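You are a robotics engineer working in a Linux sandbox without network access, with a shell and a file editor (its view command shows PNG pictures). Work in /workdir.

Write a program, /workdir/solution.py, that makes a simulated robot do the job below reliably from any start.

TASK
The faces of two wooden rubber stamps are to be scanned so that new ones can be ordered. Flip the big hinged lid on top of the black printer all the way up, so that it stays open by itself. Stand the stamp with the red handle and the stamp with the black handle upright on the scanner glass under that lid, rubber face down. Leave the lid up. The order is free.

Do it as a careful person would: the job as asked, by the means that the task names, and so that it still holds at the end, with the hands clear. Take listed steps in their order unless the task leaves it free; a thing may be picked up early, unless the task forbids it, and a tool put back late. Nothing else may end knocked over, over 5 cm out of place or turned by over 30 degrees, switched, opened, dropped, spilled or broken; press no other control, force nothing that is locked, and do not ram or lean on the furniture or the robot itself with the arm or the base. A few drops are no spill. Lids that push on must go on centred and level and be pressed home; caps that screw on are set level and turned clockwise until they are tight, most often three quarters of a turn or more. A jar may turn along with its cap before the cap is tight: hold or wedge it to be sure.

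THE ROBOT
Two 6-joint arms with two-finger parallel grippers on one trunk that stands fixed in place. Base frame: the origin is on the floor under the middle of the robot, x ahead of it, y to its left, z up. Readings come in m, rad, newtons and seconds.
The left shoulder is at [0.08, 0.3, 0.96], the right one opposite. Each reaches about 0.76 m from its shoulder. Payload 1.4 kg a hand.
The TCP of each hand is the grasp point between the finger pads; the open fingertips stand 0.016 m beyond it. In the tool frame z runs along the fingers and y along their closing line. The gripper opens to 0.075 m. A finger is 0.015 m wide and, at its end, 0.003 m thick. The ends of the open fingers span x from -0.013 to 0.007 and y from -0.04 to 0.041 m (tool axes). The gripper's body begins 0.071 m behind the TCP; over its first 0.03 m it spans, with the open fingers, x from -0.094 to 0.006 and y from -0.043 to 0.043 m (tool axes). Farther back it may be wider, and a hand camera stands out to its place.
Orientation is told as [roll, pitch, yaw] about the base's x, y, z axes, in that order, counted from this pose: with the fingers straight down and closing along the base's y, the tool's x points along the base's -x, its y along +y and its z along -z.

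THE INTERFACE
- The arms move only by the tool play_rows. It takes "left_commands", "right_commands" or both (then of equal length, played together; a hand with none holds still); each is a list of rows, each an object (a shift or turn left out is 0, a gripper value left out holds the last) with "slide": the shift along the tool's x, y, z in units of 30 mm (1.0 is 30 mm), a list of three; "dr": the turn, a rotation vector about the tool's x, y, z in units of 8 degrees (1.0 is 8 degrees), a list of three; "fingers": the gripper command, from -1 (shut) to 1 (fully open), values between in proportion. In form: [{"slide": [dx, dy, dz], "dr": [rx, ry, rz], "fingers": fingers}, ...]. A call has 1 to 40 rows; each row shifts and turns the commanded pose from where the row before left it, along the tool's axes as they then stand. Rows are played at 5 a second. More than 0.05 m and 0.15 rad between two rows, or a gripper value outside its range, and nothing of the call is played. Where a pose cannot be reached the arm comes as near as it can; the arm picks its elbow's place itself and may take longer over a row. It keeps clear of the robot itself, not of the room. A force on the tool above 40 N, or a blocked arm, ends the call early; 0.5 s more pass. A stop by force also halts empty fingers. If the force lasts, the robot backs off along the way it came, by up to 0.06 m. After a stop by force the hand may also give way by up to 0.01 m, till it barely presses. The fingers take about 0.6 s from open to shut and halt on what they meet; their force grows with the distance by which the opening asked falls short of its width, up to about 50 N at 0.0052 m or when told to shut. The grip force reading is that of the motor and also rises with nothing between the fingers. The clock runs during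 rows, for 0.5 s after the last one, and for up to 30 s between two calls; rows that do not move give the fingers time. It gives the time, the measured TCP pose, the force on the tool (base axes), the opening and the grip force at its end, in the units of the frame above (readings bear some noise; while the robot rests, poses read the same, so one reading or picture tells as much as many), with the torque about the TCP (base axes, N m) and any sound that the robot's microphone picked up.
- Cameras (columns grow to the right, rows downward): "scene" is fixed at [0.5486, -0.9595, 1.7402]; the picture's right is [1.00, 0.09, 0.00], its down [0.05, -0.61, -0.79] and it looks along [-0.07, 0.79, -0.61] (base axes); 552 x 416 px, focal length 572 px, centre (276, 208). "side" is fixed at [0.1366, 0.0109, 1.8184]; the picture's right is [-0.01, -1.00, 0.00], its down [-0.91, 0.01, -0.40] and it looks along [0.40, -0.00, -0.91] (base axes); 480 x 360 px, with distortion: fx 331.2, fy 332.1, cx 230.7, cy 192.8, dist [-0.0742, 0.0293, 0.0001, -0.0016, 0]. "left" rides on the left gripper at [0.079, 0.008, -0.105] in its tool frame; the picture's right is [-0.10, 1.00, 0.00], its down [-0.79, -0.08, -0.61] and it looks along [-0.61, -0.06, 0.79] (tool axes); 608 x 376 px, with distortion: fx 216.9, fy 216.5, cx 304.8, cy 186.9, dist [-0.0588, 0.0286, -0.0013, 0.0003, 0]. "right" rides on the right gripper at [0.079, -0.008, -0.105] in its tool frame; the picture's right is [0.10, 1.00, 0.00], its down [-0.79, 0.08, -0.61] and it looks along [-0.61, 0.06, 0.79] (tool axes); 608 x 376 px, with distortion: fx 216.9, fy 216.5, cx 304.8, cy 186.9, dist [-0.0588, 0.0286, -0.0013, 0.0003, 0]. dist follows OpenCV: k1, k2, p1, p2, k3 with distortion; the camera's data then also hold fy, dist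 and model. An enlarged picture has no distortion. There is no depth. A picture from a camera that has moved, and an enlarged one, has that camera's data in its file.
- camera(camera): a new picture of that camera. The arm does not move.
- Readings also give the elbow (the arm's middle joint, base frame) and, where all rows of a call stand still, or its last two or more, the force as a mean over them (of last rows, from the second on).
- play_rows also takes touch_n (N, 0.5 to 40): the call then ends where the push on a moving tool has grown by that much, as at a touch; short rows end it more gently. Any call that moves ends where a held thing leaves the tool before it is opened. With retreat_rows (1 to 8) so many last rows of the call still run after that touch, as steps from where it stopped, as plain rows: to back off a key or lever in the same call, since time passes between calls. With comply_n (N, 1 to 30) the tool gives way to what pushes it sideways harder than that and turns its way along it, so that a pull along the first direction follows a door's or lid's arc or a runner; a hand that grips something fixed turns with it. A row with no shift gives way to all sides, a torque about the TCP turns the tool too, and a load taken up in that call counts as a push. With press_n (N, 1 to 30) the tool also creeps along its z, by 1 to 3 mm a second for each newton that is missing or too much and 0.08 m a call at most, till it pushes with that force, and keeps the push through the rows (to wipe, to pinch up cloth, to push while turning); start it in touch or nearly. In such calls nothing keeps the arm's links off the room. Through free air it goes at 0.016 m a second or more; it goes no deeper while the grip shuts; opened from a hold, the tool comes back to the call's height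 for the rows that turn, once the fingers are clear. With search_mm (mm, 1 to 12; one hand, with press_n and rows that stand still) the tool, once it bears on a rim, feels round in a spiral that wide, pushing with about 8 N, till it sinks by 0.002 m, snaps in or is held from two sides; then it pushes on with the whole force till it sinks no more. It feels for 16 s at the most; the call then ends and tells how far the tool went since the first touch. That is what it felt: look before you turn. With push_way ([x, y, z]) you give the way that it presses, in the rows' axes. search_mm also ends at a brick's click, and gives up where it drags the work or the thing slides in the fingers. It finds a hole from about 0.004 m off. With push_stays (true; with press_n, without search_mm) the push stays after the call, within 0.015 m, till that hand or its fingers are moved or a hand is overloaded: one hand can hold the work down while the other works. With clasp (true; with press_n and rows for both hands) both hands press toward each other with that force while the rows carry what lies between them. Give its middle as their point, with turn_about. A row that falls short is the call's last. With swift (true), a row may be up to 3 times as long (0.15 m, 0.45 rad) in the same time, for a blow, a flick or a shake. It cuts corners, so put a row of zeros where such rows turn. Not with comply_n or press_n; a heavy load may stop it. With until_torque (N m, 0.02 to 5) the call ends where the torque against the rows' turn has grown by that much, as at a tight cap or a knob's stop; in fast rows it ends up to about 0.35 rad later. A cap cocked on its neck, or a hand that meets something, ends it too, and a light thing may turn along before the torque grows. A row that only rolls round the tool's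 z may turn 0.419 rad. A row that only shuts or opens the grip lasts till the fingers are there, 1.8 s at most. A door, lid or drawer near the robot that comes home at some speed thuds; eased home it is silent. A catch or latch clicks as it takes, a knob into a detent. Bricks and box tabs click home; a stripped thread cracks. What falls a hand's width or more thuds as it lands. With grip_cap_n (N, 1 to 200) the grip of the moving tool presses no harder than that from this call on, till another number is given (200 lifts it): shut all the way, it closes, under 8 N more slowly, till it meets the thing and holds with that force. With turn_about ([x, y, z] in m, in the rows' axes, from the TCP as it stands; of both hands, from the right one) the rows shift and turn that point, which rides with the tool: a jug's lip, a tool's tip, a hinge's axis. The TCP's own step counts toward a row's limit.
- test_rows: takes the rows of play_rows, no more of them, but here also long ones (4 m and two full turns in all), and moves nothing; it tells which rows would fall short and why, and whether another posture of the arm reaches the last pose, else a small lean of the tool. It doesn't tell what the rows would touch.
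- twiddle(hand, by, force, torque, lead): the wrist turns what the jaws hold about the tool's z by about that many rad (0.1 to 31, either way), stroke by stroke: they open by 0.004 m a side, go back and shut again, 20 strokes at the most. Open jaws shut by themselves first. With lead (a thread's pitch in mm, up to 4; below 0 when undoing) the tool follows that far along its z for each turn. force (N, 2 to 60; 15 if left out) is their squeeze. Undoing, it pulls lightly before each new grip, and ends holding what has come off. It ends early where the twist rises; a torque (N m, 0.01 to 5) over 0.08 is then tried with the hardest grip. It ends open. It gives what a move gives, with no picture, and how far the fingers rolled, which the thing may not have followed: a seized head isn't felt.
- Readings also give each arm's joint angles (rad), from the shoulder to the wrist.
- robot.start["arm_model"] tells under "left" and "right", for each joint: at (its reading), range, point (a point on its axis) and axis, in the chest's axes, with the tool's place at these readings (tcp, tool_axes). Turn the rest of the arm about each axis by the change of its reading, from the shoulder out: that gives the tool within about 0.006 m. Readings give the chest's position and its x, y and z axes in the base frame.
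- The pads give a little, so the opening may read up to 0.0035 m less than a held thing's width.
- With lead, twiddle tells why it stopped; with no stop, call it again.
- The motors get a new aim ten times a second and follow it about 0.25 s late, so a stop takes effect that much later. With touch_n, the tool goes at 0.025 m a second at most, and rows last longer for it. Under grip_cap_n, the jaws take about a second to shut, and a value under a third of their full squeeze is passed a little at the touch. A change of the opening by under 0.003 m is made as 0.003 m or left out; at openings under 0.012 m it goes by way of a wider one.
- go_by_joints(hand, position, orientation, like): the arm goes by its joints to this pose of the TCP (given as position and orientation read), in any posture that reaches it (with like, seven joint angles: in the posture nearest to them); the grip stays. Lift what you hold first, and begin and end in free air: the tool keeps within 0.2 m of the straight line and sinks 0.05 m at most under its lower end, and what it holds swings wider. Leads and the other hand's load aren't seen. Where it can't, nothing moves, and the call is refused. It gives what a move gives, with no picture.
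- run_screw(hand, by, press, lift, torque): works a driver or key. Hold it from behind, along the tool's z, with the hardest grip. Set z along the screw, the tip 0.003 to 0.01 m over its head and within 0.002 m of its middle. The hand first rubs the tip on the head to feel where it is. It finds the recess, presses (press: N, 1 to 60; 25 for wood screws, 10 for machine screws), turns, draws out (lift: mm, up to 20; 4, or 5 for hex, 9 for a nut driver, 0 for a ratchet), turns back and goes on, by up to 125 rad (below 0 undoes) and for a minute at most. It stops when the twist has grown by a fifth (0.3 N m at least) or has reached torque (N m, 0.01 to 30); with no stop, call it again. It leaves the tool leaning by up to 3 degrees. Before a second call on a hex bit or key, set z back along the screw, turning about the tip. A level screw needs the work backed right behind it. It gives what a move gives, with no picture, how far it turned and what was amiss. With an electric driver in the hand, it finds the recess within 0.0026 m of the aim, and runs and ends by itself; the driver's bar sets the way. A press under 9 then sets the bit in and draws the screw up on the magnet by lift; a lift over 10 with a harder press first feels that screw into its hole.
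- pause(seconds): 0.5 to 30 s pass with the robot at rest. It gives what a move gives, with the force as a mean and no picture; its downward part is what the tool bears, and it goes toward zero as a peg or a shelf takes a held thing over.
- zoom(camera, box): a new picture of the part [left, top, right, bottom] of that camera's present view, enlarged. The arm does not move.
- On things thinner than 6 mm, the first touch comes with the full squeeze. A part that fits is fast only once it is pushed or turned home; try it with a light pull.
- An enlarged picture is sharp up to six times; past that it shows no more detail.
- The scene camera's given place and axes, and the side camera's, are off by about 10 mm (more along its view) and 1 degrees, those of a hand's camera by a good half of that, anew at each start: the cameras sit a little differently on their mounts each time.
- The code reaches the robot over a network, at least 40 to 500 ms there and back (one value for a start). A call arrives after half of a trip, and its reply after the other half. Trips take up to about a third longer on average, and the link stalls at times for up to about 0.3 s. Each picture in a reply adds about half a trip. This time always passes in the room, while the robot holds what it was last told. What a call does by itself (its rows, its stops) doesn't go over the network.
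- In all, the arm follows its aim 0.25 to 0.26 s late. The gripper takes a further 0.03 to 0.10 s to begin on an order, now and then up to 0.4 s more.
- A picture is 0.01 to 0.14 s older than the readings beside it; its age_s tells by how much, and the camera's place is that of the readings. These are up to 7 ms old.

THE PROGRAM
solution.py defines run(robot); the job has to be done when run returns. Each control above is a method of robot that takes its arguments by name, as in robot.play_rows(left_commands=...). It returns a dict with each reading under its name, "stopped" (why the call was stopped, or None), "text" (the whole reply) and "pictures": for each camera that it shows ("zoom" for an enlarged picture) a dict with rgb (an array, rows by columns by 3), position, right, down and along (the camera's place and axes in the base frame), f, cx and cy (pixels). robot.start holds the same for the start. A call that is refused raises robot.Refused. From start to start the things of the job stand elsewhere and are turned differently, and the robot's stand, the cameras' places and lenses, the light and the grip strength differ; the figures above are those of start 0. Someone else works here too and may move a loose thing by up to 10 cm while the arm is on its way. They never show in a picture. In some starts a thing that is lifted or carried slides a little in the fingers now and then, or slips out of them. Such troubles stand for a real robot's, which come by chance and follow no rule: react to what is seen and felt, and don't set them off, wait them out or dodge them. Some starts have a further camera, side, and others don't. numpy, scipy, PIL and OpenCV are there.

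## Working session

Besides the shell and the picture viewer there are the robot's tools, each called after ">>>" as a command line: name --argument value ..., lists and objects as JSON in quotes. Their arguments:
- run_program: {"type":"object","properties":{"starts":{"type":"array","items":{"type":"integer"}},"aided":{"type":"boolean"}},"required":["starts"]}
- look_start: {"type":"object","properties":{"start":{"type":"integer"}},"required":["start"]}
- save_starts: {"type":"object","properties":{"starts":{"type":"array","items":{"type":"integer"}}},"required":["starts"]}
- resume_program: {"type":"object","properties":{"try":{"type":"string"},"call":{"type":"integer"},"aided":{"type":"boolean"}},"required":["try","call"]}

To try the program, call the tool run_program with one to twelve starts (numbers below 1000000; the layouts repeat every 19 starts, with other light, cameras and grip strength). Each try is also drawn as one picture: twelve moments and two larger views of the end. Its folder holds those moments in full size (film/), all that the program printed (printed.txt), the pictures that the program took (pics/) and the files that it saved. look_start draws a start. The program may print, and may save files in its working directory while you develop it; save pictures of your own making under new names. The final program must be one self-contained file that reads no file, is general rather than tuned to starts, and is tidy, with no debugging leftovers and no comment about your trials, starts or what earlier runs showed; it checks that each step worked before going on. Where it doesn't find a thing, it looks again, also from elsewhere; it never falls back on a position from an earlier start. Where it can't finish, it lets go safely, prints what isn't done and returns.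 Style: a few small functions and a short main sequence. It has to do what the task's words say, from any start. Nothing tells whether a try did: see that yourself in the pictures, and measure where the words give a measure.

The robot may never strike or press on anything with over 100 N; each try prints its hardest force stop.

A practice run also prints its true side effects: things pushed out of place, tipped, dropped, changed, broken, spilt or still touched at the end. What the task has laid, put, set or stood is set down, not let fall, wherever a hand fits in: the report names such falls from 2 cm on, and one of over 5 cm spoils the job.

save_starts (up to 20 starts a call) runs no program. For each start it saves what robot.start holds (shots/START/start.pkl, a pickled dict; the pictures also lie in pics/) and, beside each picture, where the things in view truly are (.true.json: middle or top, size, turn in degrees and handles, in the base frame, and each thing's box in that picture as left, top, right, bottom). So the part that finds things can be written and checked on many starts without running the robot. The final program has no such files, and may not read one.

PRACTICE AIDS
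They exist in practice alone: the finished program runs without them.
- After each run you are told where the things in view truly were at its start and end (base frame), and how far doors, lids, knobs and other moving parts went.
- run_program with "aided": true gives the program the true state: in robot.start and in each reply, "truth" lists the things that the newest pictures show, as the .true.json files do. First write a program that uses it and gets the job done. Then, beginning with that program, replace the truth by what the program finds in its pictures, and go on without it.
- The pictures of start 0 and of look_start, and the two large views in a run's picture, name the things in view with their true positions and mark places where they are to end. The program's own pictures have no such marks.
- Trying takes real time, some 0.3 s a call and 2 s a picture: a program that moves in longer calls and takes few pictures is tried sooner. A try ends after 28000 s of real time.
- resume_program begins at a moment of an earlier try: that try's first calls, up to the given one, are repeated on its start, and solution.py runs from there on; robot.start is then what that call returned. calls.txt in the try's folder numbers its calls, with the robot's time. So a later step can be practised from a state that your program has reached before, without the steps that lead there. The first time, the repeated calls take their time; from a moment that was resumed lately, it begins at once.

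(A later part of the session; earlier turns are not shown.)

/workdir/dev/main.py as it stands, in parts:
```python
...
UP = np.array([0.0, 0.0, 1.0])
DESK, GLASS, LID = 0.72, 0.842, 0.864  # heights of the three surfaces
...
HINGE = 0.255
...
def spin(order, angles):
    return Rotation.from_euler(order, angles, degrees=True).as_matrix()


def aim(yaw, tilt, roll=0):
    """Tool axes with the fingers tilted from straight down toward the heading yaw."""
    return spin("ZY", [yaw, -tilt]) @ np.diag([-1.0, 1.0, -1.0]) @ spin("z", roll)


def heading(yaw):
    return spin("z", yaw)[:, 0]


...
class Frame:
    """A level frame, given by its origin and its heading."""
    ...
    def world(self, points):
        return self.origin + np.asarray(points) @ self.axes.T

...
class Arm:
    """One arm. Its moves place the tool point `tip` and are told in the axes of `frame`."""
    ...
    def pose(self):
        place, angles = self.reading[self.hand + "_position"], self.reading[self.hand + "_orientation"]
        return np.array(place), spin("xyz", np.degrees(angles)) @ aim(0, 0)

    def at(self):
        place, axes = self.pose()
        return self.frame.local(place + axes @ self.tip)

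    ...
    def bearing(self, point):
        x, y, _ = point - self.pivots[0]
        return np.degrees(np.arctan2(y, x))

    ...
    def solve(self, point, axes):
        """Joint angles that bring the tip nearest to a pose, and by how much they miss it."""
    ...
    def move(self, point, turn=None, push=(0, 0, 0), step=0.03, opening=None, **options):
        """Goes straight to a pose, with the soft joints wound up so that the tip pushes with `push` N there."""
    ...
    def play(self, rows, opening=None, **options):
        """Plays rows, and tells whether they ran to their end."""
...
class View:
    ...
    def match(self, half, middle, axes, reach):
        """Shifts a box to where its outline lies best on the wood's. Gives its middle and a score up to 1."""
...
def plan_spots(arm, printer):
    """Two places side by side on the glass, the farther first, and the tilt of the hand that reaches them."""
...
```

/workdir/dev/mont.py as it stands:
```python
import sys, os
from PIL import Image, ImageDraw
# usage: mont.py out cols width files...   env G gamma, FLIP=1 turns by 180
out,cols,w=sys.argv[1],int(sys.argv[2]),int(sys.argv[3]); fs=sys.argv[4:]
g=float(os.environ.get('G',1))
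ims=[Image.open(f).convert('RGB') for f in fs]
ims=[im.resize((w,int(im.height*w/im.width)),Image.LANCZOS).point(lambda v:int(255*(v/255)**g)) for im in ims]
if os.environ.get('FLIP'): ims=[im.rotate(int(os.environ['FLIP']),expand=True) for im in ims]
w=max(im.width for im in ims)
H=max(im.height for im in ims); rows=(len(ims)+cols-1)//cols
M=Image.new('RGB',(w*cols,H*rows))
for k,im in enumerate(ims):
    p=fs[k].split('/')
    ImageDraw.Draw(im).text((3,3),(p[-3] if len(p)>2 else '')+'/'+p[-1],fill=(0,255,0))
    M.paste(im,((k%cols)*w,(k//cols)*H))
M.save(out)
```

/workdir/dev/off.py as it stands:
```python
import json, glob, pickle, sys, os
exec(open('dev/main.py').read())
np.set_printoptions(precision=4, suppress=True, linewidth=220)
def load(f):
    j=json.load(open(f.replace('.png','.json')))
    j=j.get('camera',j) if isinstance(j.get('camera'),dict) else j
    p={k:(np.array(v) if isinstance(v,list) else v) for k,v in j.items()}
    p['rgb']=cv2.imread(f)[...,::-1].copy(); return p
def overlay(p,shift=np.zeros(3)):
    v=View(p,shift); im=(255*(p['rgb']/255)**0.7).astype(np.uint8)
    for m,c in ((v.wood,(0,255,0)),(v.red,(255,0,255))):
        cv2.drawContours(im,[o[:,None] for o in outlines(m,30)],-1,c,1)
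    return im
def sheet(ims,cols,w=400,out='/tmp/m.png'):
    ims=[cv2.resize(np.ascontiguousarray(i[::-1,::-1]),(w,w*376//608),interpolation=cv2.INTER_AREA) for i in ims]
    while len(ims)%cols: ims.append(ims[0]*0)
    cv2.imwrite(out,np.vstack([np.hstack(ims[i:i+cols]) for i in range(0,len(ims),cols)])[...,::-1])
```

View /workdir/runs/021_start36/film.png

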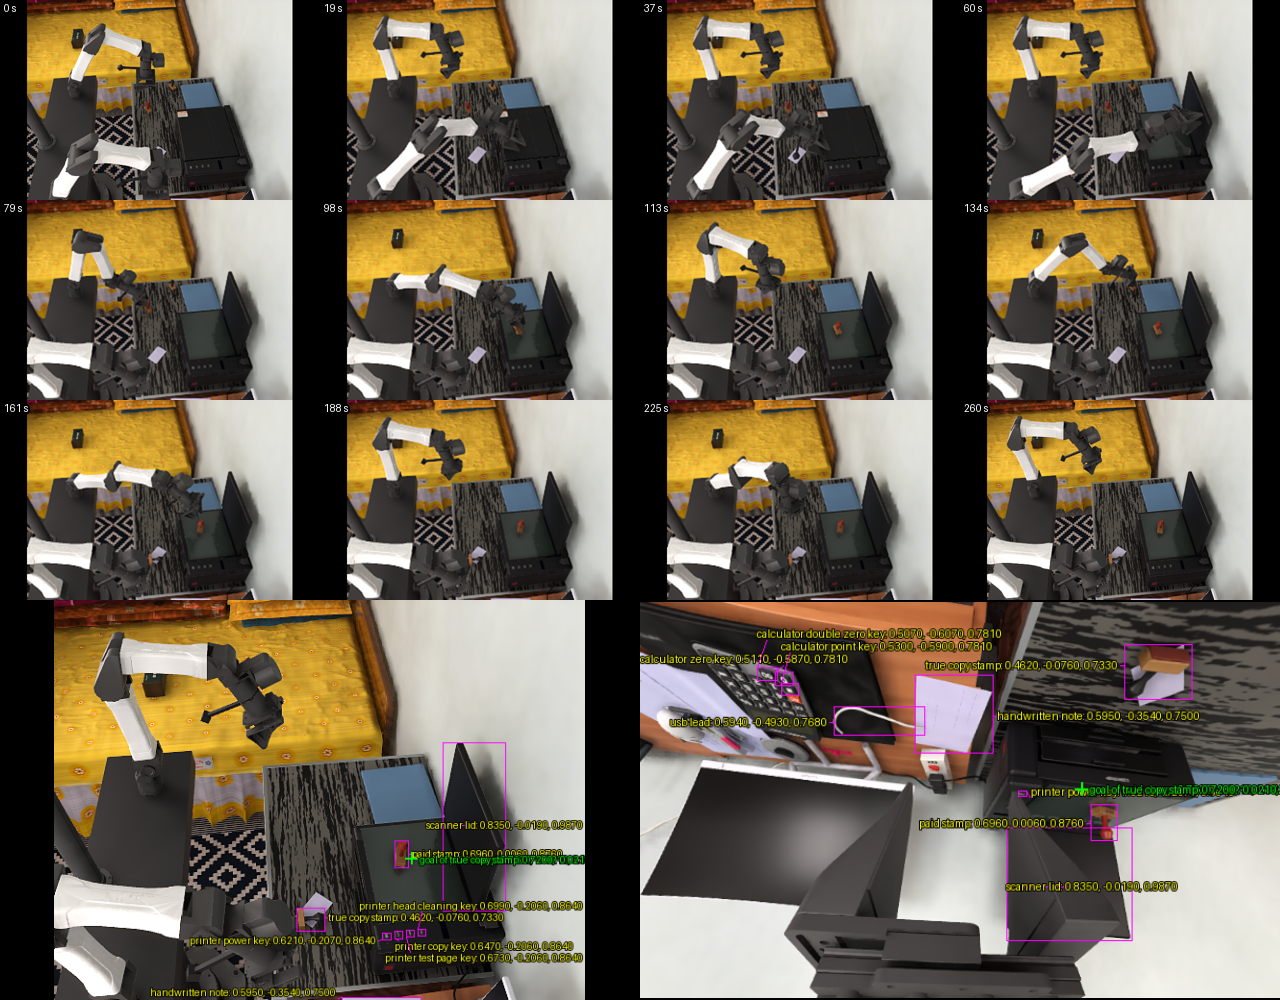

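```bash
cd /workdir && ls runs/021_start36/pics | tr '\n' ' ' | cut -c1-2500; python3 - <<'E'
exec(open('dev/off.py').read())
s=pickle.load(open('shots/17/start.pkl','rb'))
class R: start=s
a=Arm(R,'left')
print(a.range, a.zero)
for p,t in [((0.6785,-0.0202,0.9365),60),((0.6785,-0.0202,0.897),60),((0.6785,-0.0202,0.9165),60),((0.60,0.0212,0.9465),60),((0.6175,-0.0628,0.9365),52),((0.5677,0.0713,1.0335),33),((0.6405,0.0071,1.0),60)]:
    p=np.array(p); j,m=a.solve(p,aim(a.bearing(p),t)); print(p,t,np.degrees(j).round(1),round(m,4))
E
```

```text
000_left.json 000_left.png 000_right.json 000_right.png 000_scene.json 000_scene.png 000_side.json 000_side.png 002_left.json 002_left.png 004_left.json 004_left.png 007_left.json 007_left.png 008_zoom.json 008_zoom.png 052_left.json 052_left.png 054_left.json 054_left.png 055_zoom.json 055_zoom.png 056_zoom.json 056_zoom.png 057_zoom.json 057_zoom.png 060_left.json 060_left.png 061_zoom.json 061_zoom.png 064_left.json 064_left.png 065_zoom.json 065_zoom.png 069_left.json 069_left.png 070_zoom.json 070_zoom.png 074_left.json 074_left.png 075_zoom.json 075_zoom.png 077_left.json 077_left.png 078_zoom.json 078_zoom.png 081_left.json 081_left.png 082_zoom.json 082_zoom.png 084_left.json 084_left.png 085_zoom.json 085_zoom.png 096_left.json 096_left.png 097_zoom.json 097_zoom.png 099_left.json 099_left.png 100_zoom.json 100_zoom.png 101_zoom.json 101_zoom.png 103_left.json 103_left.png 104_zoom.json 104_zoom.png 107_left.json 107_left.png 108_zoom.json 108_zoom.png 110_left.json 110_left.png 111_zoom.json 111_zoom.png 112_zoom.json 112_zoom.png 115_left.json 115_left.png 117_left.json 117_left.png 118_zoom.json 118_zoom.png 122_left.json 122_left.png 123_zoom.json 123_zoom.png 126_left.json 126_left.png 127_zoom.json 127_zoom.png 131_left.json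 131_left.png 132_zoom.json 132_zoom.png 135_left.json 135_left.png 136_zoom.json 136_zoom.png 139_left.json 139_left.png 140_zoom.json 140_zoom.png 143_left.json 143_left.png 144_zoom.json 144_zoom.png 147_left.json 147_left.png 148_zoom.json 148_zoom.png 150_left.json 150_left.png 151_zoom.json 151_zoom.png 161_left.json 161_left.png 163_left.json 163_left.png 164_zoom.json 164_zoom.png 165_zoom.json 165_zoom.png 168_left.json 168_left.png 169_zoom.json 169_zoom.png 171_left.json 171_left.png 172_zoom.json 172_zoom.png 174_left.json 174_left.png 175_zoom.json 175_zoom.png 176_zoom.json 176_zoom.png 177_zoom.json 177_zoom.png 180_left.json 180_left.png 181_zoom.json 181_zoom.png 183_left.json 183_left.png 184_zoom.json 184_zoom.png 190_left.json 190_left.png 191_zoom.json 191_zoom.png 192_zoom.json 192_zoom.png 194_left.json 194_left.png 195_zoom.json 195_zoom.png 197_left.json 197_left.png 198_zoom.json 198_zoom.png 200_left.json 200_left.png 201_zoom.json 201_zoom.png 202_zoom.json 202_zoom.png 205_left.json 205_left.png 206_zoom.json 206_zoom.png 208_left.json 208_left.png 209_zoom.json 209_zoom.png 212_left.json 212_left.png 213_zoom.json 213_zoom.png 219_left.json 219_left.png 220_zoom.json 220_zoom.png 221_zoom.jso
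[[-2.5831  3.0194]
 [-1.5359  2.0595]
 [ 0.0349  3.0543]
 [-1.5359  1.5359]
 [ 0.0349  3.1067]
 [-2.0595  2.0595]] [ 0.0045  0.4695  1.6249  1.0383  1.5746 -0.0056]
[ 0.6785 -0.0202  0.9365] 60 [27.4 63.8 36.4 19.8 90.  -0. ] 0.0
[ 0.6785 -0.0202  0.897 ] 60 [27.4 64.1 44.9 11.  90.  -0. ] 0.0001
[ 0.6785 -0.0202  0.9165] 60 [27.4 63.6 41.5 15.  90.  -0. ] 0.0001
[0.6    0.0212 0.9465] 60 [27.3 36.6 83.2  0.1 90.  -0. ] 0.0001
[ 0.6175 -0.0628  0.9365] 52 [33.1 60.6 37.  30.4 90.  -0. ] 0.0
[0.5677 0.0713 1.0335] 33 [24.3 61.5  2.3 82.3 90.  -0. ] 0.0142
[0.6405 0.0071 1.    ] 60 [26.8 46.2 54.7 19.1 90.  -0. ] 0.0
```

```bash
cd /workdir/runs/021_start36/pics && FLIP=180 python3 ../../../dev/mont.py /tmp/m.png 2 608 081_left.png 084_left.png 085_zoom.png 147_left.png 150_left.png 151_zoom.png; cat 084_left.json | tr -d ' \n'; ls ../film
```

```text
{"position":[0.5692,0.0484,0.9299],"right":[0.4896,0.8677,0.0862],"down":[-0.1898,0.0096,0.9818],"along":[0.851,-0.4971,0.1694],"f":216.9,"cx":304.8,"cy":186.9,"fy":216.5,"dist":[-0.0588,0.0286,-0.0013,0.0003,0],"model":"radial","age_s":0.032}00_0s.png
01_19s.png
02_37s.png
03_60s.png
04_79s.png
05_98s.png
06_113s.png
07_134s.png
08_161s.png
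09_188s.png
10_225s.png
11_260s.png
```

View /tmp/m.png

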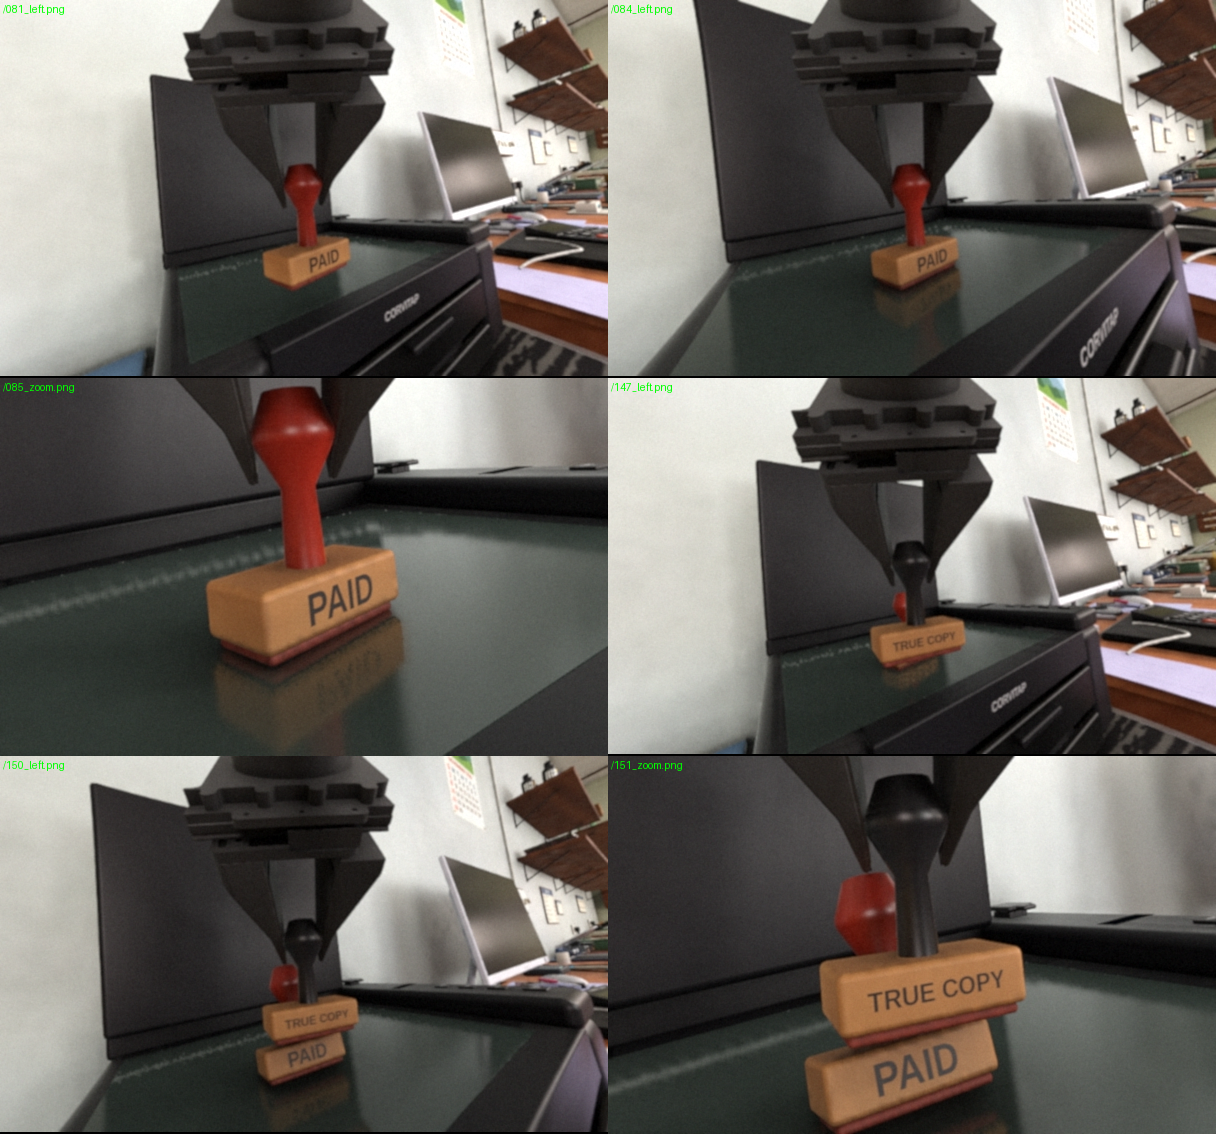

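```bash
cd /workdir && cat > dev/hang.py <<'E'
import re,sys,numpy as np
for r in sys.argv[1:]:
    print(r)
    for l in open(f'runs/{r}/log.txt'):
        if l.startswith('== plan_spots'): print('  ',l.strip())
        if not re.match(r'(carry|set_down|lower|lift)',l): continue
        a=re.findall(r'\[([-0-9., ]+)\]',l); v=[np.array(x.replace(',',' ').split(),float) for x in a]
        p=v[0]; st=[(np.array(m[1].split(','),float),m[2],m[3]) for m in re.findall(r'(paid|true) \[([^]]*)\] y(\S+) t(\S+)',l)]
        if not st: continue
        s=min(st,key=lambda s:np.linalg.norm(s[0]-p))
        u=p[:2]-[0.06,0.3]; rad=np.linalg.norm(u); u/=rad
        print('  ',l.split()[0],l.split()[1],'r %.3f z %.4f ez %5.1f'%(rad,p[2],v[1][2]),'F',v[3],'dz %.1f dr %.1f'%(1000*(p[2]-s[0][2]),1000*(s[0][:2]-p[:2])@u),'z',s[0][2],'t',s[2])
E
python3 dev/hang.py 020_start2 021_start1 021_start3 021_start12
```

```text
020_start2
   == plan_spots ([array([ 0.6533, -0.1076,  0.842 ]), array([ 0.689 , -0.0405,  0.842 ])], 68)
   carry:543 t94 r 0.386 z 0.7814 ez  -2.7 F [-1.  1.  2.] dz 26.4 dr -4.8 z 0.755 t 4
   carry:546 t95 r 0.387 z 0.8061 ez  -5.3 F [ 1. -1. -7.] dz 27.1 dr -5.3 z 0.779 t 4
   carry:549 t97 r 0.364 z 0.9370 ez  -9.5 F [-1. -0. -6.] dz 28.0 dr -5.9 z 0.909 t 4
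   carry:549 t101 r 0.629 z 0.9462 ez  -0.3 F [-4.  4.  1.] dz 31.2 dr -4.6 z 0.915 t 5
   carry:550 t103 r 0.720 z 0.9382 ez   1.7 F [-14.  10.  -1.] dz 32.2 dr -2.1 z 0.906 t 8
   set_down:529 t105 r 0.719 z 0.9107 ez  -0.7 F [ 7. -5.  1.] dz 32.7 dr -5.1 z 0.878 t 5
   set_down:533 t105 r 0.719 z 0.9102 ez   3.8 F [ 4. -3.  1.] dz 32.2 dr -4.9 z 0.878 t 5
   set_down:533 t106 r 0.720 z 0.9095 ez   8.1 F [ 4. -2.  1.] dz 32.5 dr -5.9 z 0.877 t 4
   set_down:533 t107 r 0.721 z 0.9091 ez  12.7 F [ 1. -0.  2.] dz 32.1 dr -6.1 z 0.877 t 4
   set_down:536 t108 r 0.721 z 0.9095 ez   9.1 F [ 5. -4.  0.] dz 32.5 dr -6.1 z 0.877 t 4
   set_down:537 t109 r 0.718 z 0.9032 ez   2.8 F [ 2. -2.  0.] dz 27.2 dr -3.2 z 0.876 t 0
   carry:543 t157 r 0.586 z 0.7760 ez   2.9 F [-4.  1.  1.] dz 22.0 dr -7.3 z 0.754 t 0
   carry:546 t158 r 0.581 z 0.7903 ez -15.7 F [-2. -1. -3.] dz 22.3 dr -8.2 z 0.768 t 2
   carry:549 t161 r 0.565 z 0.9314 ez -15.1 F [-2. -0. -3.] dz 22.4 dr -6.6 z 0.909 t 2
   carry:549 t163 r 0.623 z 0.9435 ez  -3.0 F [-1.  0.  1.] dz 27.5 dr -6.6 z 0.916 t 3
   carry:550 t165 r 0.716 z 0.9380 ez   1.5 F [-14.   8.  -2.] dz 29.0 dr -5.9 z 0.909 t 2
   set_down:529 t167 r 0.720 z 0.9146 ez   5.8 F [ 8. -3.  1.] dz 29.6 dr -6.2 z 0.885 t 2
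   set_down:533 t168 r 0.719 z 0.9059 ez   2.1 F [-4.  3.  1.] dz 28.9 dr -6.4 z 0.877 t 2
   set_down:533 t169 r 0.721 z 0.9054 ez   6.6 F [-5.  4.  1.] dz 28.4 dr -5.5 z 0.877 t 2
   set_down:533 t169 r 0.722 z 0.9054 ez  11.6 F [ 1. -0.  2.] dz 28.4 dr -5.4 z 0.877 t 2
   set_down:533 t170 r 0.723 z 0.9051 ez  16.3 F [-3.  2.  3.] dz 28.1 dr -5.8 z 0.877 t 2
   set_down:536 t171 r 0.723 z 0.9055 ez  12.7 F [-3.  2.  1.] dz 28.5 dr -5.8 z 0.877 t 2
   set_down:537 t172 r 0.721 z 0.9006 ez   7.8 F [-6.  4.  1.] dz 24.6 dr -5.3 z 0.876 t 0
021_start1
   == plan_spots ([array([ 0.6093, -0.1025,  0.842 ]), array([ 0.6472, -0.0366,  0.842 ])], 56)
   carry:560 t97 r 0.416 z 0.7807 ez   1.6 F [-2. -0.  0.] dz 25.7 dr -8.6 z 0.755 t 2
   carry:567 t98 r 0.414 z 0.8026 ez  -8.1 F [ 2. -0. -6.] dz 26.6 dr -9.5 z 0.776 t 2
   carry:567 t102 r 0.394 z 0.9377 ez  -8.8 F [ 0. -2. -3.] dz 26.7 dr -10.3 z 0.911 t 2
   carry:567 t108 r 0.591 z 0.9447 ez  -1.8 F [-6.  4. -0.] dz 28.7 dr -7.7 z 0.916 t 2
   carry:567 t111 r 0.683 z 0.9373 ez   0.8 F [-11.   7.  -3.] dz 30.3 dr -6.6 z 0.907 t 2
   set_down:548 t113 r 0.682 z 0.9113 ez  -3.2 F [ 7. -6.  1.] dz 30.3 dr -8.2 z 0.881 t 2
   set_down:552 t114 r 0.683 z 0.9068 ez  -2.7 F [-8.  5. -1.] dz 29.8 dr -8.1 z 0.877 t 2
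   set_down:552 t115 r 0.685 z 0.9076 ez   3.1 F [ 8. -4.  3.] dz 30.6 dr -7.9 z 0.877 t 3
   set_down:552 t116 r 0.687 z 0.9079 ez   8.4 F [ 6. -4.  2.] dz 29.9 dr -8.4 z 0.878 t 4
   set_down:552 t117 r 0.689 z 0.9084 ez  13.8 F [ 5. -4.  4.] dz 29.4 dr -10.0 z 0.879 t 6
   set_down:555 t118 r 0.689 z 0.9088 ez  10.2 F [ 1. -1.  2.] dz 29.8 dr -10.0 z 0.879 t 6
   carry:560 t140 r 0.388 z 0.7801 ez  -1.0 F [-2.  0.  1.] dz 25.1 dr -4.6 z 0.755 t 3
   carry:567 t141 r 0.386 z 0.8033 ez  -6.8 F [ 4. -2. -5.] dz 26.3 dr -5.6 z 0.777 t 3
   carry:567 t145 r 0.367 z 0.9374 ez  -9.1 F [ 1.  0. -4.] dz 26.4 dr -6.0 z 0.911 t 3
   carry:567 t149 r 0.587 z 0.9460 ez  -0.5 F [-10.   6.  -2.] dz 27.0 dr -5.9 z 0.919 t 3
   carry:567 t152 r 0.678 z 0.9387 ez   2.2 F [-13.   8.  -3.] dz 28.7 dr -5.1 z 0.91 t 3
   set_down:548 t154 r 0.678 z 0.9160 ez   1.5 F [ 9. -5.  1.] dz 29.0 dr -6.1 z 0.887 t 3
   set_down:552 t155 r 0.679 z 0.9140 ez   4.5 F [ 2. -1.  2.] dz 29.0 dr -5.4 z 0.885 t 3
   set_down:552 t156 r 0.679 z 0.9094 ez   4.9 F [ 0. -1.  2.] dz 28.4 dr -5.2 z 0.881 t 3
   set_down:552 t157 r 0.679 z 0.9060 ez   6.5 F [-0.  0.  1.] dz 29.0 dr -5.3 z 0.877 t 3
   set_down:552 t158 r 0.681 z 0.9052 ez  10.7 F [ 7. -3.  2.] dz 29.2 dr -4.9 z 0.876 t 3
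   set_down:552 t158 r 0.684 z 0.9052 ez  15.7 F [ 5. -3.  4.] dz 28.2 dr -6.4 z 0.877 t 2
   set_down:555 t159 r 0.684 z 0.9051 ez  11.6 F [-10.   6.   1.] dz 28.1 dr -6.3 z 0.877 t 2
021_start3
   == plan_spots ([array([ 0.6078, -0.1089,  0.842 ]), array([ 0.6463, -0.0434,  0.842 ])], 58)
   carry:560 t112 r 0.462 z 0.7863 ez  -0.7 F [-1.  2.  2.] dz 32.3 dr -6.6 z 0.754 t 0
   carry:567 t114 r 0.460 z 0.8069 ez  -9.4 F [ 1.  1. -3.] dz 32.9 dr -7.5 z 0.774 t 1
   carry:567 t117 r 0.441 z 0.9340 ez -12.5 F [-1.  1. -4.] dz 33.0 dr -8.4 z 0.901 t 1
   carry:567 t122 r 0.594 z 0.9440 ez  -2.5 F [-4.  4. -2.] dz 35.0 dr -9.4 z 0.909 t 0
   carry:567 t126 r 0.686 z 0.9364 ez  -0.1 F [-14.  10.  -2.] dz 35.4 dr -8.9 z 0.901 t 0
   set_down:548 t128 r 0.686 z 0.9121 ez  -2.4 F [-2.  1.  1.] dz 36.1 dr -9.8 z 0.876 t 1
   set_down:552 t129 r 0.688 z 0.9125 ez   3.0 F [ 7. -5.  2.] dz 36.5 dr -10.1 z 0.876 t 1
   set_down:552 t130 r 0.691 z 0.9136 ez   9.1 F [10. -8.  4.] dz 35.6 dr -10.1 z 0.878 t 4
   set_down:552 t132 r 0.691 z 0.9132 ez  13.7 F [ 2. -1.  1.] dz 35.2 dr -10.6 z 0.878 t 4
   set_down:555 t133 r 0.691 z 0.9136 ez  10.1 F [-1.  3.  0.] dz 35.6 dr -10.5 z 0.878 t 4
   carry:560 t158 r 0.471 z 0.7864 ez  -0.8 F [-1. -0.  1.] dz 31.4 dr -8.4 z 0.755 t 3
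   carry:567 t159 r 0.470 z 0.8074 ez  -9.0 F [ 2. -1. -4.] dz 31.4 dr -8.8 z 0.776 t 3
   carry:567 t163 r 0.450 z 0.9338 ez -12.7 F [-0.  0. -3.] dz 31.8 dr -10.1 z 0.902 t 3
   carry:567 t168 r 0.590 z 0.9455 ez  -0.9 F [ 0. -1.  1.] dz 33.5 dr -11.0 z 0.912 t 3
   carry:567 t171 r 0.681 z 0.9368 ez   0.4 F [-14.   8.  -3.] dz 33.8 dr -10.4 z 0.903 t 3
   set_down:548 t174 r 0.682 z 0.9173 ez   2.9 F [-0.  1.  2.] dz 33.3 dr -10.4 z 0.884 t 3
   set_down:552 t175 r 0.681 z 0.9107 ez   1.3 F [-2.  2.  1.] dz 33.7 dr -10.9 z 0.877 t 2
   set_down:552 t176 r 0.682 z 0.9107 ez   6.1 F [ 2. -1.  2.] dz 33.7 dr -11.1 z 0.877 t 3
   set_down:552 t177 r 0.684 z 0.9109 ez  11.3 F [ 5. -2.  4.] dz 33.9 dr -11.5 z 0.877 t 4
   set_down:555 t178 r 0.684 z 0.9109 ez   7.3 F [-4.  2.  1.] dz 33.9 dr -11.5 z 0.877 t 4
021_start12
   == plan_spots ([array([ 0.5751, -0.0682,  0.842 ]), array([ 0.6111, -0.0013,  0.842 ])], 46)
   carry:560 t107 r 0.328 z 0.7769 ez  -2.2 F [-1.  2.  3.] dz 22.9 dr -9.8 z 0.754 t 0
   carry:567 t108 r 0.326 z 0.7999 ez  -7.0 F [-1. -1. -4.] dz 23.9 dr -9.6 z 0.776 t 1
   carry:567 t112 r 0.308 z 0.9370 ez  -9.4 F [-1.  0. -3.] dz 24.0 dr -10.7 z 0.913 t 1
   carry:567 t118 r 0.543 z 0.9432 ez  -3.3 F [-8.  5. -2.] dz 25.2 dr -8.9 z 0.918 t 3
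   carry:567 t122 r 0.634 z 0.9369 ez   0.4 F [-12.   9.  -3.] dz 26.9 dr -8.1 z 0.91 t 3
   set_down:548 t124 r 0.633 z 0.9110 ez  -3.4 F [ 8. -6.  2.] dz 28.0 dr -8.3 z 0.883 t 3
   set_down:552 t125 r 0.632 z 0.9042 ez  -5.2 F [ 2. -2.  0.] dz 27.2 dr -8.4 z 0.877 t 2
   set_down:552 t126 r 0.635 z 0.9035 ez  -1.0 F [ 6. -4.  1.] dz 27.5 dr -8.9 z 0.876 t 0
   set_down:552 t128 r 0.636 z 0.9035 ez   4.0 F [ 5. -4.  3.] dz 27.5 dr -10.4 z 0.876 t 1
   set_down:552 t129 r 0.638 z 0.9037 ez   9.2 F [ 2. -1.  3.] dz 26.7 dr -10.4 z 0.877 t 3
   set_down:552 t130 r 0.641 z 0.9042 ez  14.7 F [ 5. -5.  5.] dz 26.2 dr -11.0 z 0.878 t 6
   set_down:555 t131 r 0.641 z 0.9044 ez  10.9 F [-1.  1.  2.] dz 26.4 dr -11.0 z 0.878 t 6
   carry:560 t157 r 0.469 z 0.7863 ez   7.2 F [2. 0. 0.] dz 32.3 dr -23.7 z 0.754 t 0
   carry:560 t186 r 0.455 z 0.7787 ez   2.2 F [-3. -1.  2.] dz 23.7 dr -11.2 z 0.755 t 4
   carry:567 t187 r 0.450 z 0.7999 ez  -8.7 F [-3. -1. -2.] dz 24.9 dr -12.7 z 0.775 t 4
   carry:567 t191 r 0.434 z 0.9381 ez  -8.3 F [-1. -0. -3.] dz 25.1 dr -12.8 z 0.913 t 4
   carry:567 t198 r 0.535 z 0.9470 ez   0.5 F [-6.  2. -0.] dz 27.0 dr -12.5 z 0.92 t 5
   carry:567 t201 r 0.626 z 0.9389 ez   2.4 F [-14.   8.  -3.] dz 27.9 dr -12.4 z 0.911 t 5
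   set_down:548 t204 r 0.627 z 0.9207 ez   6.2 F [-1.  0.  2.] dz 27.7 dr -12.9 z 0.893 t 5
   set_down:552 t205 r 0.628 z 0.9168 ez   7.3 F [-0.  0.  2.] dz 27.8 dr -12.3 z 0.889 t 5
   set_down:552 t206 r 0.627 z 0.9110 ez   6.5 F [-0. -1.  1.] dz 28.0 dr -13.0 z 0.883 t 5
   set_down:552 t207 r 0.627 z 0.9047 ez   5.2 F [-0.  0.  2.] dz 27.7 dr -12.7 z 0.877 t 5
   set_down:552 t208 r 0.629 z 0.9052 ez  10.7 F [ 2. -1.  1.] dz 28.2 dr -13.5 z 0.877 t 5
   set_down:552 t209 r 0.634 z 0.9068 ez  17.3 F [10. -5.  5.] dz 27.8 dr -15.5 z 0.879 t 7
   set_down:555 t210 r 0.635 z 0.9070 ez  13.5 F [ 1. -1.  3.] dz 28.0 dr -15.4 z 0.879 t 8
```

```bash
cd /workdir && cat > /tmp/exp.py <<'E'

np.set_printoptions(precision=4, suppress=True, linewidth=220)
def run(robot):
    out = open("log.txt", "w")
    print("arm_model" in robot.start)
    a = Arm(robot, "left")
    def note(tag):
        r = a.reading; p = a.at()
        s = [t for t in r["truth"] if t["name"] == "paid stamp"][0]
        u = heading(a.bearing(p)); d = np.array(s["centre"]) - p
        print(tag, "r %.3f z %.3f" % (np.linalg.norm(p[:2] - [0.06, 0.3]), p[2]), "ez %.1f" % (1000 * (a.pose()[0] - a.command[0])[2]), "dz %.1f dr %.1f dl %.1f" % (-1000 * d[2], 1000 * d @ u, 1000 * d @ np.cross(UP, u)), "t", s["tilt"], np.degrees(r["left_joint angles"]).round(1), np.round(r["left_ft_force"]), r["stopped"] or "", file=out, flush=True)
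    u = heading(-27.35); o = np.array([0.06, 0.3, 0])
    def go(r, z, tilt=60, step=0.015, tag=""):
        a.move(o + r * u + z * UP, aim(-27.35, tilt), step=step); note(tag)
    go(0.607, 0.97, tag="up")
    for r in (0.64, 0.66, 0.675, 0.685, 0.695): go(r, 0.97, tag="out")
    for r in (0.685, 0.66, 0.607): go(r, 0.97, tag="in")
    go(0.695, 0.97, tag="fast")
    a.play([{}]); note("wait")
    go(0.695, 0.96, tag="down")
    go(0.695, 0.95, tag="down")
    go(0.695, 0.96, tag="up")
    go(0.695, 0.97, tag="up")
    go(0.607, 0.9465, tag="in")
    go(0.696, 0.9365, tag="orig")
    a.play([{}]); note("wait")
    go(0.696, 0.9335, tag="down")
    go(0.696, 0.9305, tag="down")
    go(0.696, 0.9265, tag="down")
E
cat dev/main.py /tmp/exp.py > solution.py; grep -n "^66 \|^67 \|^68 " runs/021_start36/calls.txt
```

```text
66:66 92.1 s play_rows
67:67 92.2 s camera
68:68 92.4 s zoom
```

>>> resume_program --try "021_start36" --call 66 --aided true

```text
start 36: the program ran to its end; ended at 117 s after 21 calls; force stops 1, the hardest at 50 N; side effects: paid stamp is still touched; picture: runs/022_start36/film.png
truly, at the start (base frame, m): scanner lid middle [0.714, -0.02, 0.855], turned to -0.0 degrees (shut 0.0, open 88.0); paid stamp middle [0.449, 0.249, 0.754], turned -60.0 degrees; scanner glass top [0.713, -0.02, 0.842], turned -90.0 degrees; true copy stamp middle [0.611, 0.412, 0.754], turned -62.0 degrees; printer power key middle [0.611, -0.204, 0.864], slid to -0.0 (shut 0.0, open 0.002); handwritten note middle [0.595, -0.354, 0.75], its own corners [[0.502, -0.402, 0.75], [0.676, -0.421, 0.75], [0.688, -0.306, 0.75], [0.514, -0.288, 0.75]], 100% lying open; printer copy key middle [0.637, -0.204, 0.864], slid to -0.0 (shut 0.0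, open 0.002); printer test page key middle [0.663, -0.204, 0.864], slid to -0.0 (shut 0.0, open 0.002); usb lead middle [0.594, -0.493, 0.768]; printer head cleaning key middle [0.689, -0.204, 0.864], slid to -0.0 (shut 0.0, open 0.002); paper slip middle [0.474, -0.045, 0.72], its own corners [[0.465, -0.095, 0.72], [0.524, -0.03, 0.72], [0.484, 0.006, 0.72], [0.425, -0.059, 0.72]], 100% lying open; printer output flap middle [0.585, -0.052, 0.787], turned to 0.0 degrees (shut 0.0, open 88.0); calculator zero key middle [0.511, -0.587, 0.781], slid to -0.0 (shut 0.0, open 0.002); calculator point key middle [0.53, -0.59, 0.781], slid to -0.0 (shut 0.0, open 0.002); calculator double zero key middle [0.507, -0.607, 0.781], slid to -0.0 (shut 0.0, open 0.002); power strip switch middle [0.717, -0.381, 0.783], turned to 12.0 degrees (shut -12.0, open 12.0)
truly, at the end (base frame, m): scanner lid middle [0.835, -0.019, 0.987], turned to 88.0 degrees (shut 0.0, open 88.0); paid stamp middle [0.671, -0.003, 0.877], turned -80.0 degrees; scanner glass top [0.72, -0.021, 0.842], turned -89.0 degrees; true copy stamp middle [0.611, 0.412, 0.754], turned -62.0 degrees; printer middle [0.739, -0.053, 0.794], turned -89.0 degrees; printer output flap middle [0.593, -0.055, 0.787], turned to 0.0 degrees (shut 0.0, open 88.0); paper cassette middle [0.667, -0.054, 0.734], slid to 0.0 (shut 0.0, open 0.165); wad of copy paper middle [0.681, -0.054, 0.733], turned -89.0 degrees; printer test page key middle [0.673, -0.206, 0.864], slid to -0.0 (shut 0.0, open 0.002); printer head cleaning key middle [0.699, -0.206, 0.864], slid to -0.0 (shut 0.0, open 0.002); printer copy key middle [0.647, -0.206, 0.864], slid to -0.0 (shut 0.0, open 0.002); printer power key middle [0.621, -0.207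, 0.864], slid to -0.0 (shut 0.0, open 0.002); ink port flap middle [0.851, -0.201, 0.871], turned to -0.0 degrees (shut 0.0, open 100.0); paper slip middle [0.474, -0.045, 0.72], its own corners [[0.465, -0.095, 0.72], [0.524, -0.03, 0.72], [0.484, 0.006, 0.72], [0.425, -0.059, 0.72]], 100% lying open; handwritten note middle [0.595, -0.354, 0.75], its own corners [[0.502, -0.402, 0.75], [0.676, -0.42, 0.75], [0.688, -0.306, 0.75], [0.514, -0.288, 0.75]], 100% lying open; printer cord middle [0.787, -0.287, 0.763]
truly, parts that move: scanner lid turns from 0 (shut) to 88 (open) degrees: -0 at the start, -0 to 88 on the way, 88 at the end; printer power key slides from 0 (shut) to 2 (open) mm: -0 at the start, -0 to -0 on the way, -0 at the end; printer copy key slides from 0 (shut) to 2 (open) mm: -0 at the start, -0 to -0 on the way, -0 at the end; printer test page key slides from 0 (shut) to 2 (open) mm: -0 at the start, -0 to -0 on the way, -0 at the end; printer head cleaning key slides from 0 (shut) to 2 (open) mm: -0 at the start, -0 to -0 on the way, -0 at the end; printer output flap turns from 0 (shut) to 88 (open) degrees: 0 at the start, 0 to 0 on the way, 0 at the end; calculator zero key slides from 0 (shut) to 2 (open) mm: -0 at the start, -0 to -0 on the way, -0 at the end; calculator point key slides from 0 (shut) to 2 (open) mm: -0 at the start, -0 to -0 on the way, -0 at the end
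True
```

```bash
cd /workdir && cat runs/022_start36/log.txt
```

```text
up r 0.606 z 0.957 ez -12.9 dz 44.1 dr -7.3 dl 13.5 t 1 [27.3 36.2  0.  80.4  4.6 89.8  0. ] [ 2. -0. -3.] 
out r 0.639 z 0.968 ez -1.6 dz 43.4 dr -6.7 dl 14.0 t 1 [27.4 43.4  0.  66.7 10.  89.8 -0.2] [-10.   6.  -2.] 
out r 0.660 z 0.971 ez 0.5 dz 43.5 dr -7.3 dl 13.9 t 1 [27.4 49.3  0.  56.  14.6 89.7 -0.1] [-11.   6.  -2.] 
out r 0.674 z 0.966 ez -3.9 dz 44.1 dr -8.1 dl 13.8 t 1 [27.4 54.6  0.  46.8 18.9 89.8 -0.1] [-15.   7.  -4.] 
out r 0.685 z 0.970 ez 0.1 dz 54.1 dr -12.9 dl 13.0 t 1 [27.4 59.1  0.  37.9 22.7 89.7 -0.2] [-14.   8.  -4.] 
out r 0.698 z 0.976 ez 6.1 dz 70.1 dr -26.1 dl 13.3 t 1 [27.4 67.9  0.  20.  31.  89.7 -0.2] [-7.  4.  0.] 
in r 0.681 z 0.922 ez 0.0 dz 44.4 dr -16.3 dl 13.1 t 4 [27.4 64.7  0.  33.7 27.4 89.9 -0.2] [ 5. -2. -2.] stopped in row 1 (left hand): the arm was blocked; the commanded pose is now the measured one
in r 0.661 z 0.984 ez 14.3 dz 25.4 dr 2.1 dl 12.8 t 6 [27.4 47.9  0.  56.7 13.2 90.1 -0.1] [12. -6.  2.] 
in r 0.608 z 0.977 ez 6.7 dz 44.7 dr -5.3 dl 10.9 t 3 [27.4 34.4  0.  80.8  3.5 90.1 -0.1] [ 9. -4.  1.] 
fast r 0.698 z 1.000 ez 30.1 dz 76.2 dr -19.8 dl 11.9 t 2 [27.3 63.   0.  26.4 26.5 90.  -0.2] [-12.   6.  -2.] 
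wait r 0.692 z 0.969 ez 0.0 dz 69.1 dr -21.0 dl 12.9 t 1 [27.4 63.4  0.  29.8 26.6 90.1 -0.2] [-1.  2. -5.] stopped in row 1 (left hand): the arm was blocked; the commanded pose is now the measured one
down r 0.699 z 0.997 ez 37.1 dz 53.2 dr -15.2 dl 11.5 t 5 [27.3 62.8  0.  27.7 25.3 90.  -0.2] [-8.  5. -3.] 
down r 0.699 z 0.964 ez 13.5 dz 41.5 dr -11.3 dl 11.6 t 4 [27.3 64.3  0.  30.5 23.4 90.  -0.2] [14. -7.  1.] 
up r 0.703 z 1.014 ez 53.4 dz 71.6 dr -18.3 dl 13.2 t 5 [27.4 63.2  0.  24.9 25.3 90.  -0.2] [-11.   6.  -2.] 
up r 0.685 z 0.929 ez 0.0 dz 47.4 dr -23.6 dl 11.6 t 2 [27.3 67.2  0.  27.5 30.7 90.2 -0.3] [-8.  4. -9.] stopped in row 1 (left hand): the force on the tool passed its limit at 50 N (the readings are from after the stop); the commanded pose is now the measured one
in r 0.616 z 0.986 ez 0.0 dz -26.9 dr 27.4 dl 11.1 t 18 [27.4 34.1  0.  82.2 -1.8 90.   0.2] [ 6. -3.  3.] stopped in row 6 (left hand): the arm was blocked; the commanded pose is now the measured one
orig r 0.693 z 0.933 ez -3.7 dz 55.8 dr -14.0 dl 12.8 t 3 [27.4 61.5  0.  41.9 16.1 89.9  0.1] [-14.   7.  -2.] 
wait r 0.692 z 0.932 ez -4.2 dz 43.3 dr -8.8 dl 12.8 t 4 [27.4 61.5  0.  41.9 16.3 89.9  0.1] [-11.   5.  -2.] 
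down r 0.692 z 0.928 ez -5.3 dz 43.2 dr -9.3 dl 12.1 t 4 [27.3 61.8  0.  42.  16.3 89.9  0.1] [ 4. -2.  1.] 
down r 0.691 z 0.920 ez -10.1 dz 43.4 dr -10.1 dl 12.0 t 3 [27.3 62.   0.  42.9 16.  89.9  0.1] [ 5. -1.  1.] 
down r 0.692 z 0.920 ez -6.2 dz 43.3 dr -9.7 dl 11.5 t 3 [27.3 62.   0.  43.1 15.3 89.9  0.1] [ 4. -1.  1.] 
```

```bash
cd /workdir && python3 - <<'E'
exec(open('dev/off.py').read())
s=pickle.load(open('shots/17/start.pkl','rb'))
class R: start=s
L=Arm(R,'left'); A=Arm(R,'right')
print('pivots',L.pivots, L.rest[0])
lay=set()
for i in range(19):
    t=json.load(open(glob.glob(f'shots/{i}/pics/*scene.true.json')[0]))['things']
    lid=[x for x in t if x['name']=='scanner lid'][0]; st=[x['centre'][:2] for x in t if 'stamp' in x['name']]
    print(i,lid['centre'][:2],st); lay.add(tuple(lid['centre'][:2]))
A.tip=np.array([-0.003, 0.03, 0.016])
for cx,cy in sorted(lay):
    P=Frame([cx-0.125,cy,LID],0)
    y=np.interp(P.origin[0],[0.49,0.59],[-0.04,-0.085]); hinge=np.array([HINGE+0.008,0,0])
    def under(angle): return hinge + spin("y", angle) @ [-np.interp(angle, [50, 80], [0.21, 0.18]), y, -0.018]
    last=np.array([12+A.bearing(P.world(under(80))),100,-90])
    out=[]
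    for ang in (30,50,65,76,88):
        sh=np.clip((ang-20)/55,0,1); j,m=A.solve(P.world(under(ang)),aim(*((1-sh)*np.array([-18,80,-87])+sh*last))); out.append((round(np.degrees(j[2])),round(m*1000)))
    j,m=A.solve(P.world([0.035,y,0.045]),aim(-18,65,-87))
    spots,tilt=plan_spots(L,P)
    print((cx,cy),'right',round(np.degrees(j[2])),out,'left tilt',tilt,[[round(np.degrees(L.solve(sp+z*UP,aim(L.bearing(sp),tilt))[0][2])) for z in (0.055,0.095)] for sp in spots], np.round(spots,3)[:,:2].tolist())
E
```

```text
pivots [[0.0602 0.3    0.9192]
 [0.0802 0.2999 0.9601]
 [0.1996 0.2993 1.1955]
 [0.4418 0.2982 1.125 ]
 [0.482  0.2981 1.0514]
 [0.4428 0.2984 1.0157]] [0.4    0.2993 0.8843]
0 [0.664, -0.07] [[0.396, 0.277], [0.481, 0.225]]
1 [0.664, -0.12] [[0.407, 0.137], [0.467, 0.305]]
2 [0.714, -0.12] [[0.41, 0.15], [0.592, 0.072]]
3 [0.664, -0.12] [[0.498, 0.175], [0.52, 0.247]]
4 [0.714, -0.12] [[0.44, 0.084], [0.475, 0.162]]
5 [0.714, -0.07] [[0.593, 0.191], [0.501, 0.214]]
6 [0.664, -0.07] [[0.502, 0.243], [0.412, 0.216]]
7 [0.664, -0.07] [[0.505, 0.155], [0.428, 0.283]]
8 [0.714, -0.12] [[0.433, 0.215], [0.533, 0.302]]
9 [0.714, -0.07] [[0.463, 0.246], [0.582, 0.153]]
10 [0.714, -0.07] [[0.598, 0.171], [0.486, 0.336]]
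11 [0.664, -0.07] [[0.436, 0.152], [0.389, 0.297]]
12 [0.614, -0.07] [[0.348, 0.164], [0.504, 0.362]]
13 [0.664, -0.12] [[0.402, 0.121], [0.499, 0.304]]
14 [0.614, -0.02] [[0.391, 0.247], [0.472, 0.342]]
15 [0.664, -0.12] [[0.545, 0.116], [0.523, 0.315]]
16 [0.664, -0.07] [[0.457, 0.122], [0.556, 0.192]]
17 [0.714, -0.02] [[0.449, 0.249], [0.611, 0.412]]
18 [0.714, -0.07] [[0.399, 0.13], [0.473, 0.164]]
(0.614, -0.07) right 102 [(113, 0), (115, 0), (108, 0), (99, 0), (86, 0)] left tilt 44 [[51, 41], [55, 45]] [[0.568, -0.067], [0.604, 0.0]]
(0.614, -0.02) right 90 [(104, 0), (108, 0), (102, 0), (93, 0), (80, 0)] left tilt 44 [[66, 59], [69, 62]] [[0.568, -0.02], [0.598, 0.05]]
(0.664, -0.12) right 104 [(112, 0), (109, 0), (98, 0), (88, 0), (72, 0)] left tilt 56 [[49, 41], [52, 44]] [[0.604, -0.102], [0.643, -0.036]]
(0.664, -0.07) right 95 [(105, 0), (104, 0), (95, 0), (84, 0), (68, 0)] left tilt 52 [[53, 45], [57, 49]] [[0.609, -0.059], [0.642, 0.009]]
(0.714, -0.12) right 94 [(100, 0), (95, 0), (83, 0), (69, 0), (46, 0)] left tilt 66 [[47, 41], [50, 44]] [[0.65, -0.099], [0.686, -0.032]]
(0.714, -0.07) right 85 [(94, 0), (91, 0), (79, 0), (65, 0), (39, 0)] left tilt 60 [[52, 45], [55, 49]] [[0.65, -0.052], [0.68, 0.018]]
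(0.714, -0.02) right 74 [(86, 0), (85, 0), (74, 0), (58, 0), (24, 0)] left tilt 54 [[47, 37], [52, 44]] [[0.657, -0.011], [0.682, 0.061]]
```

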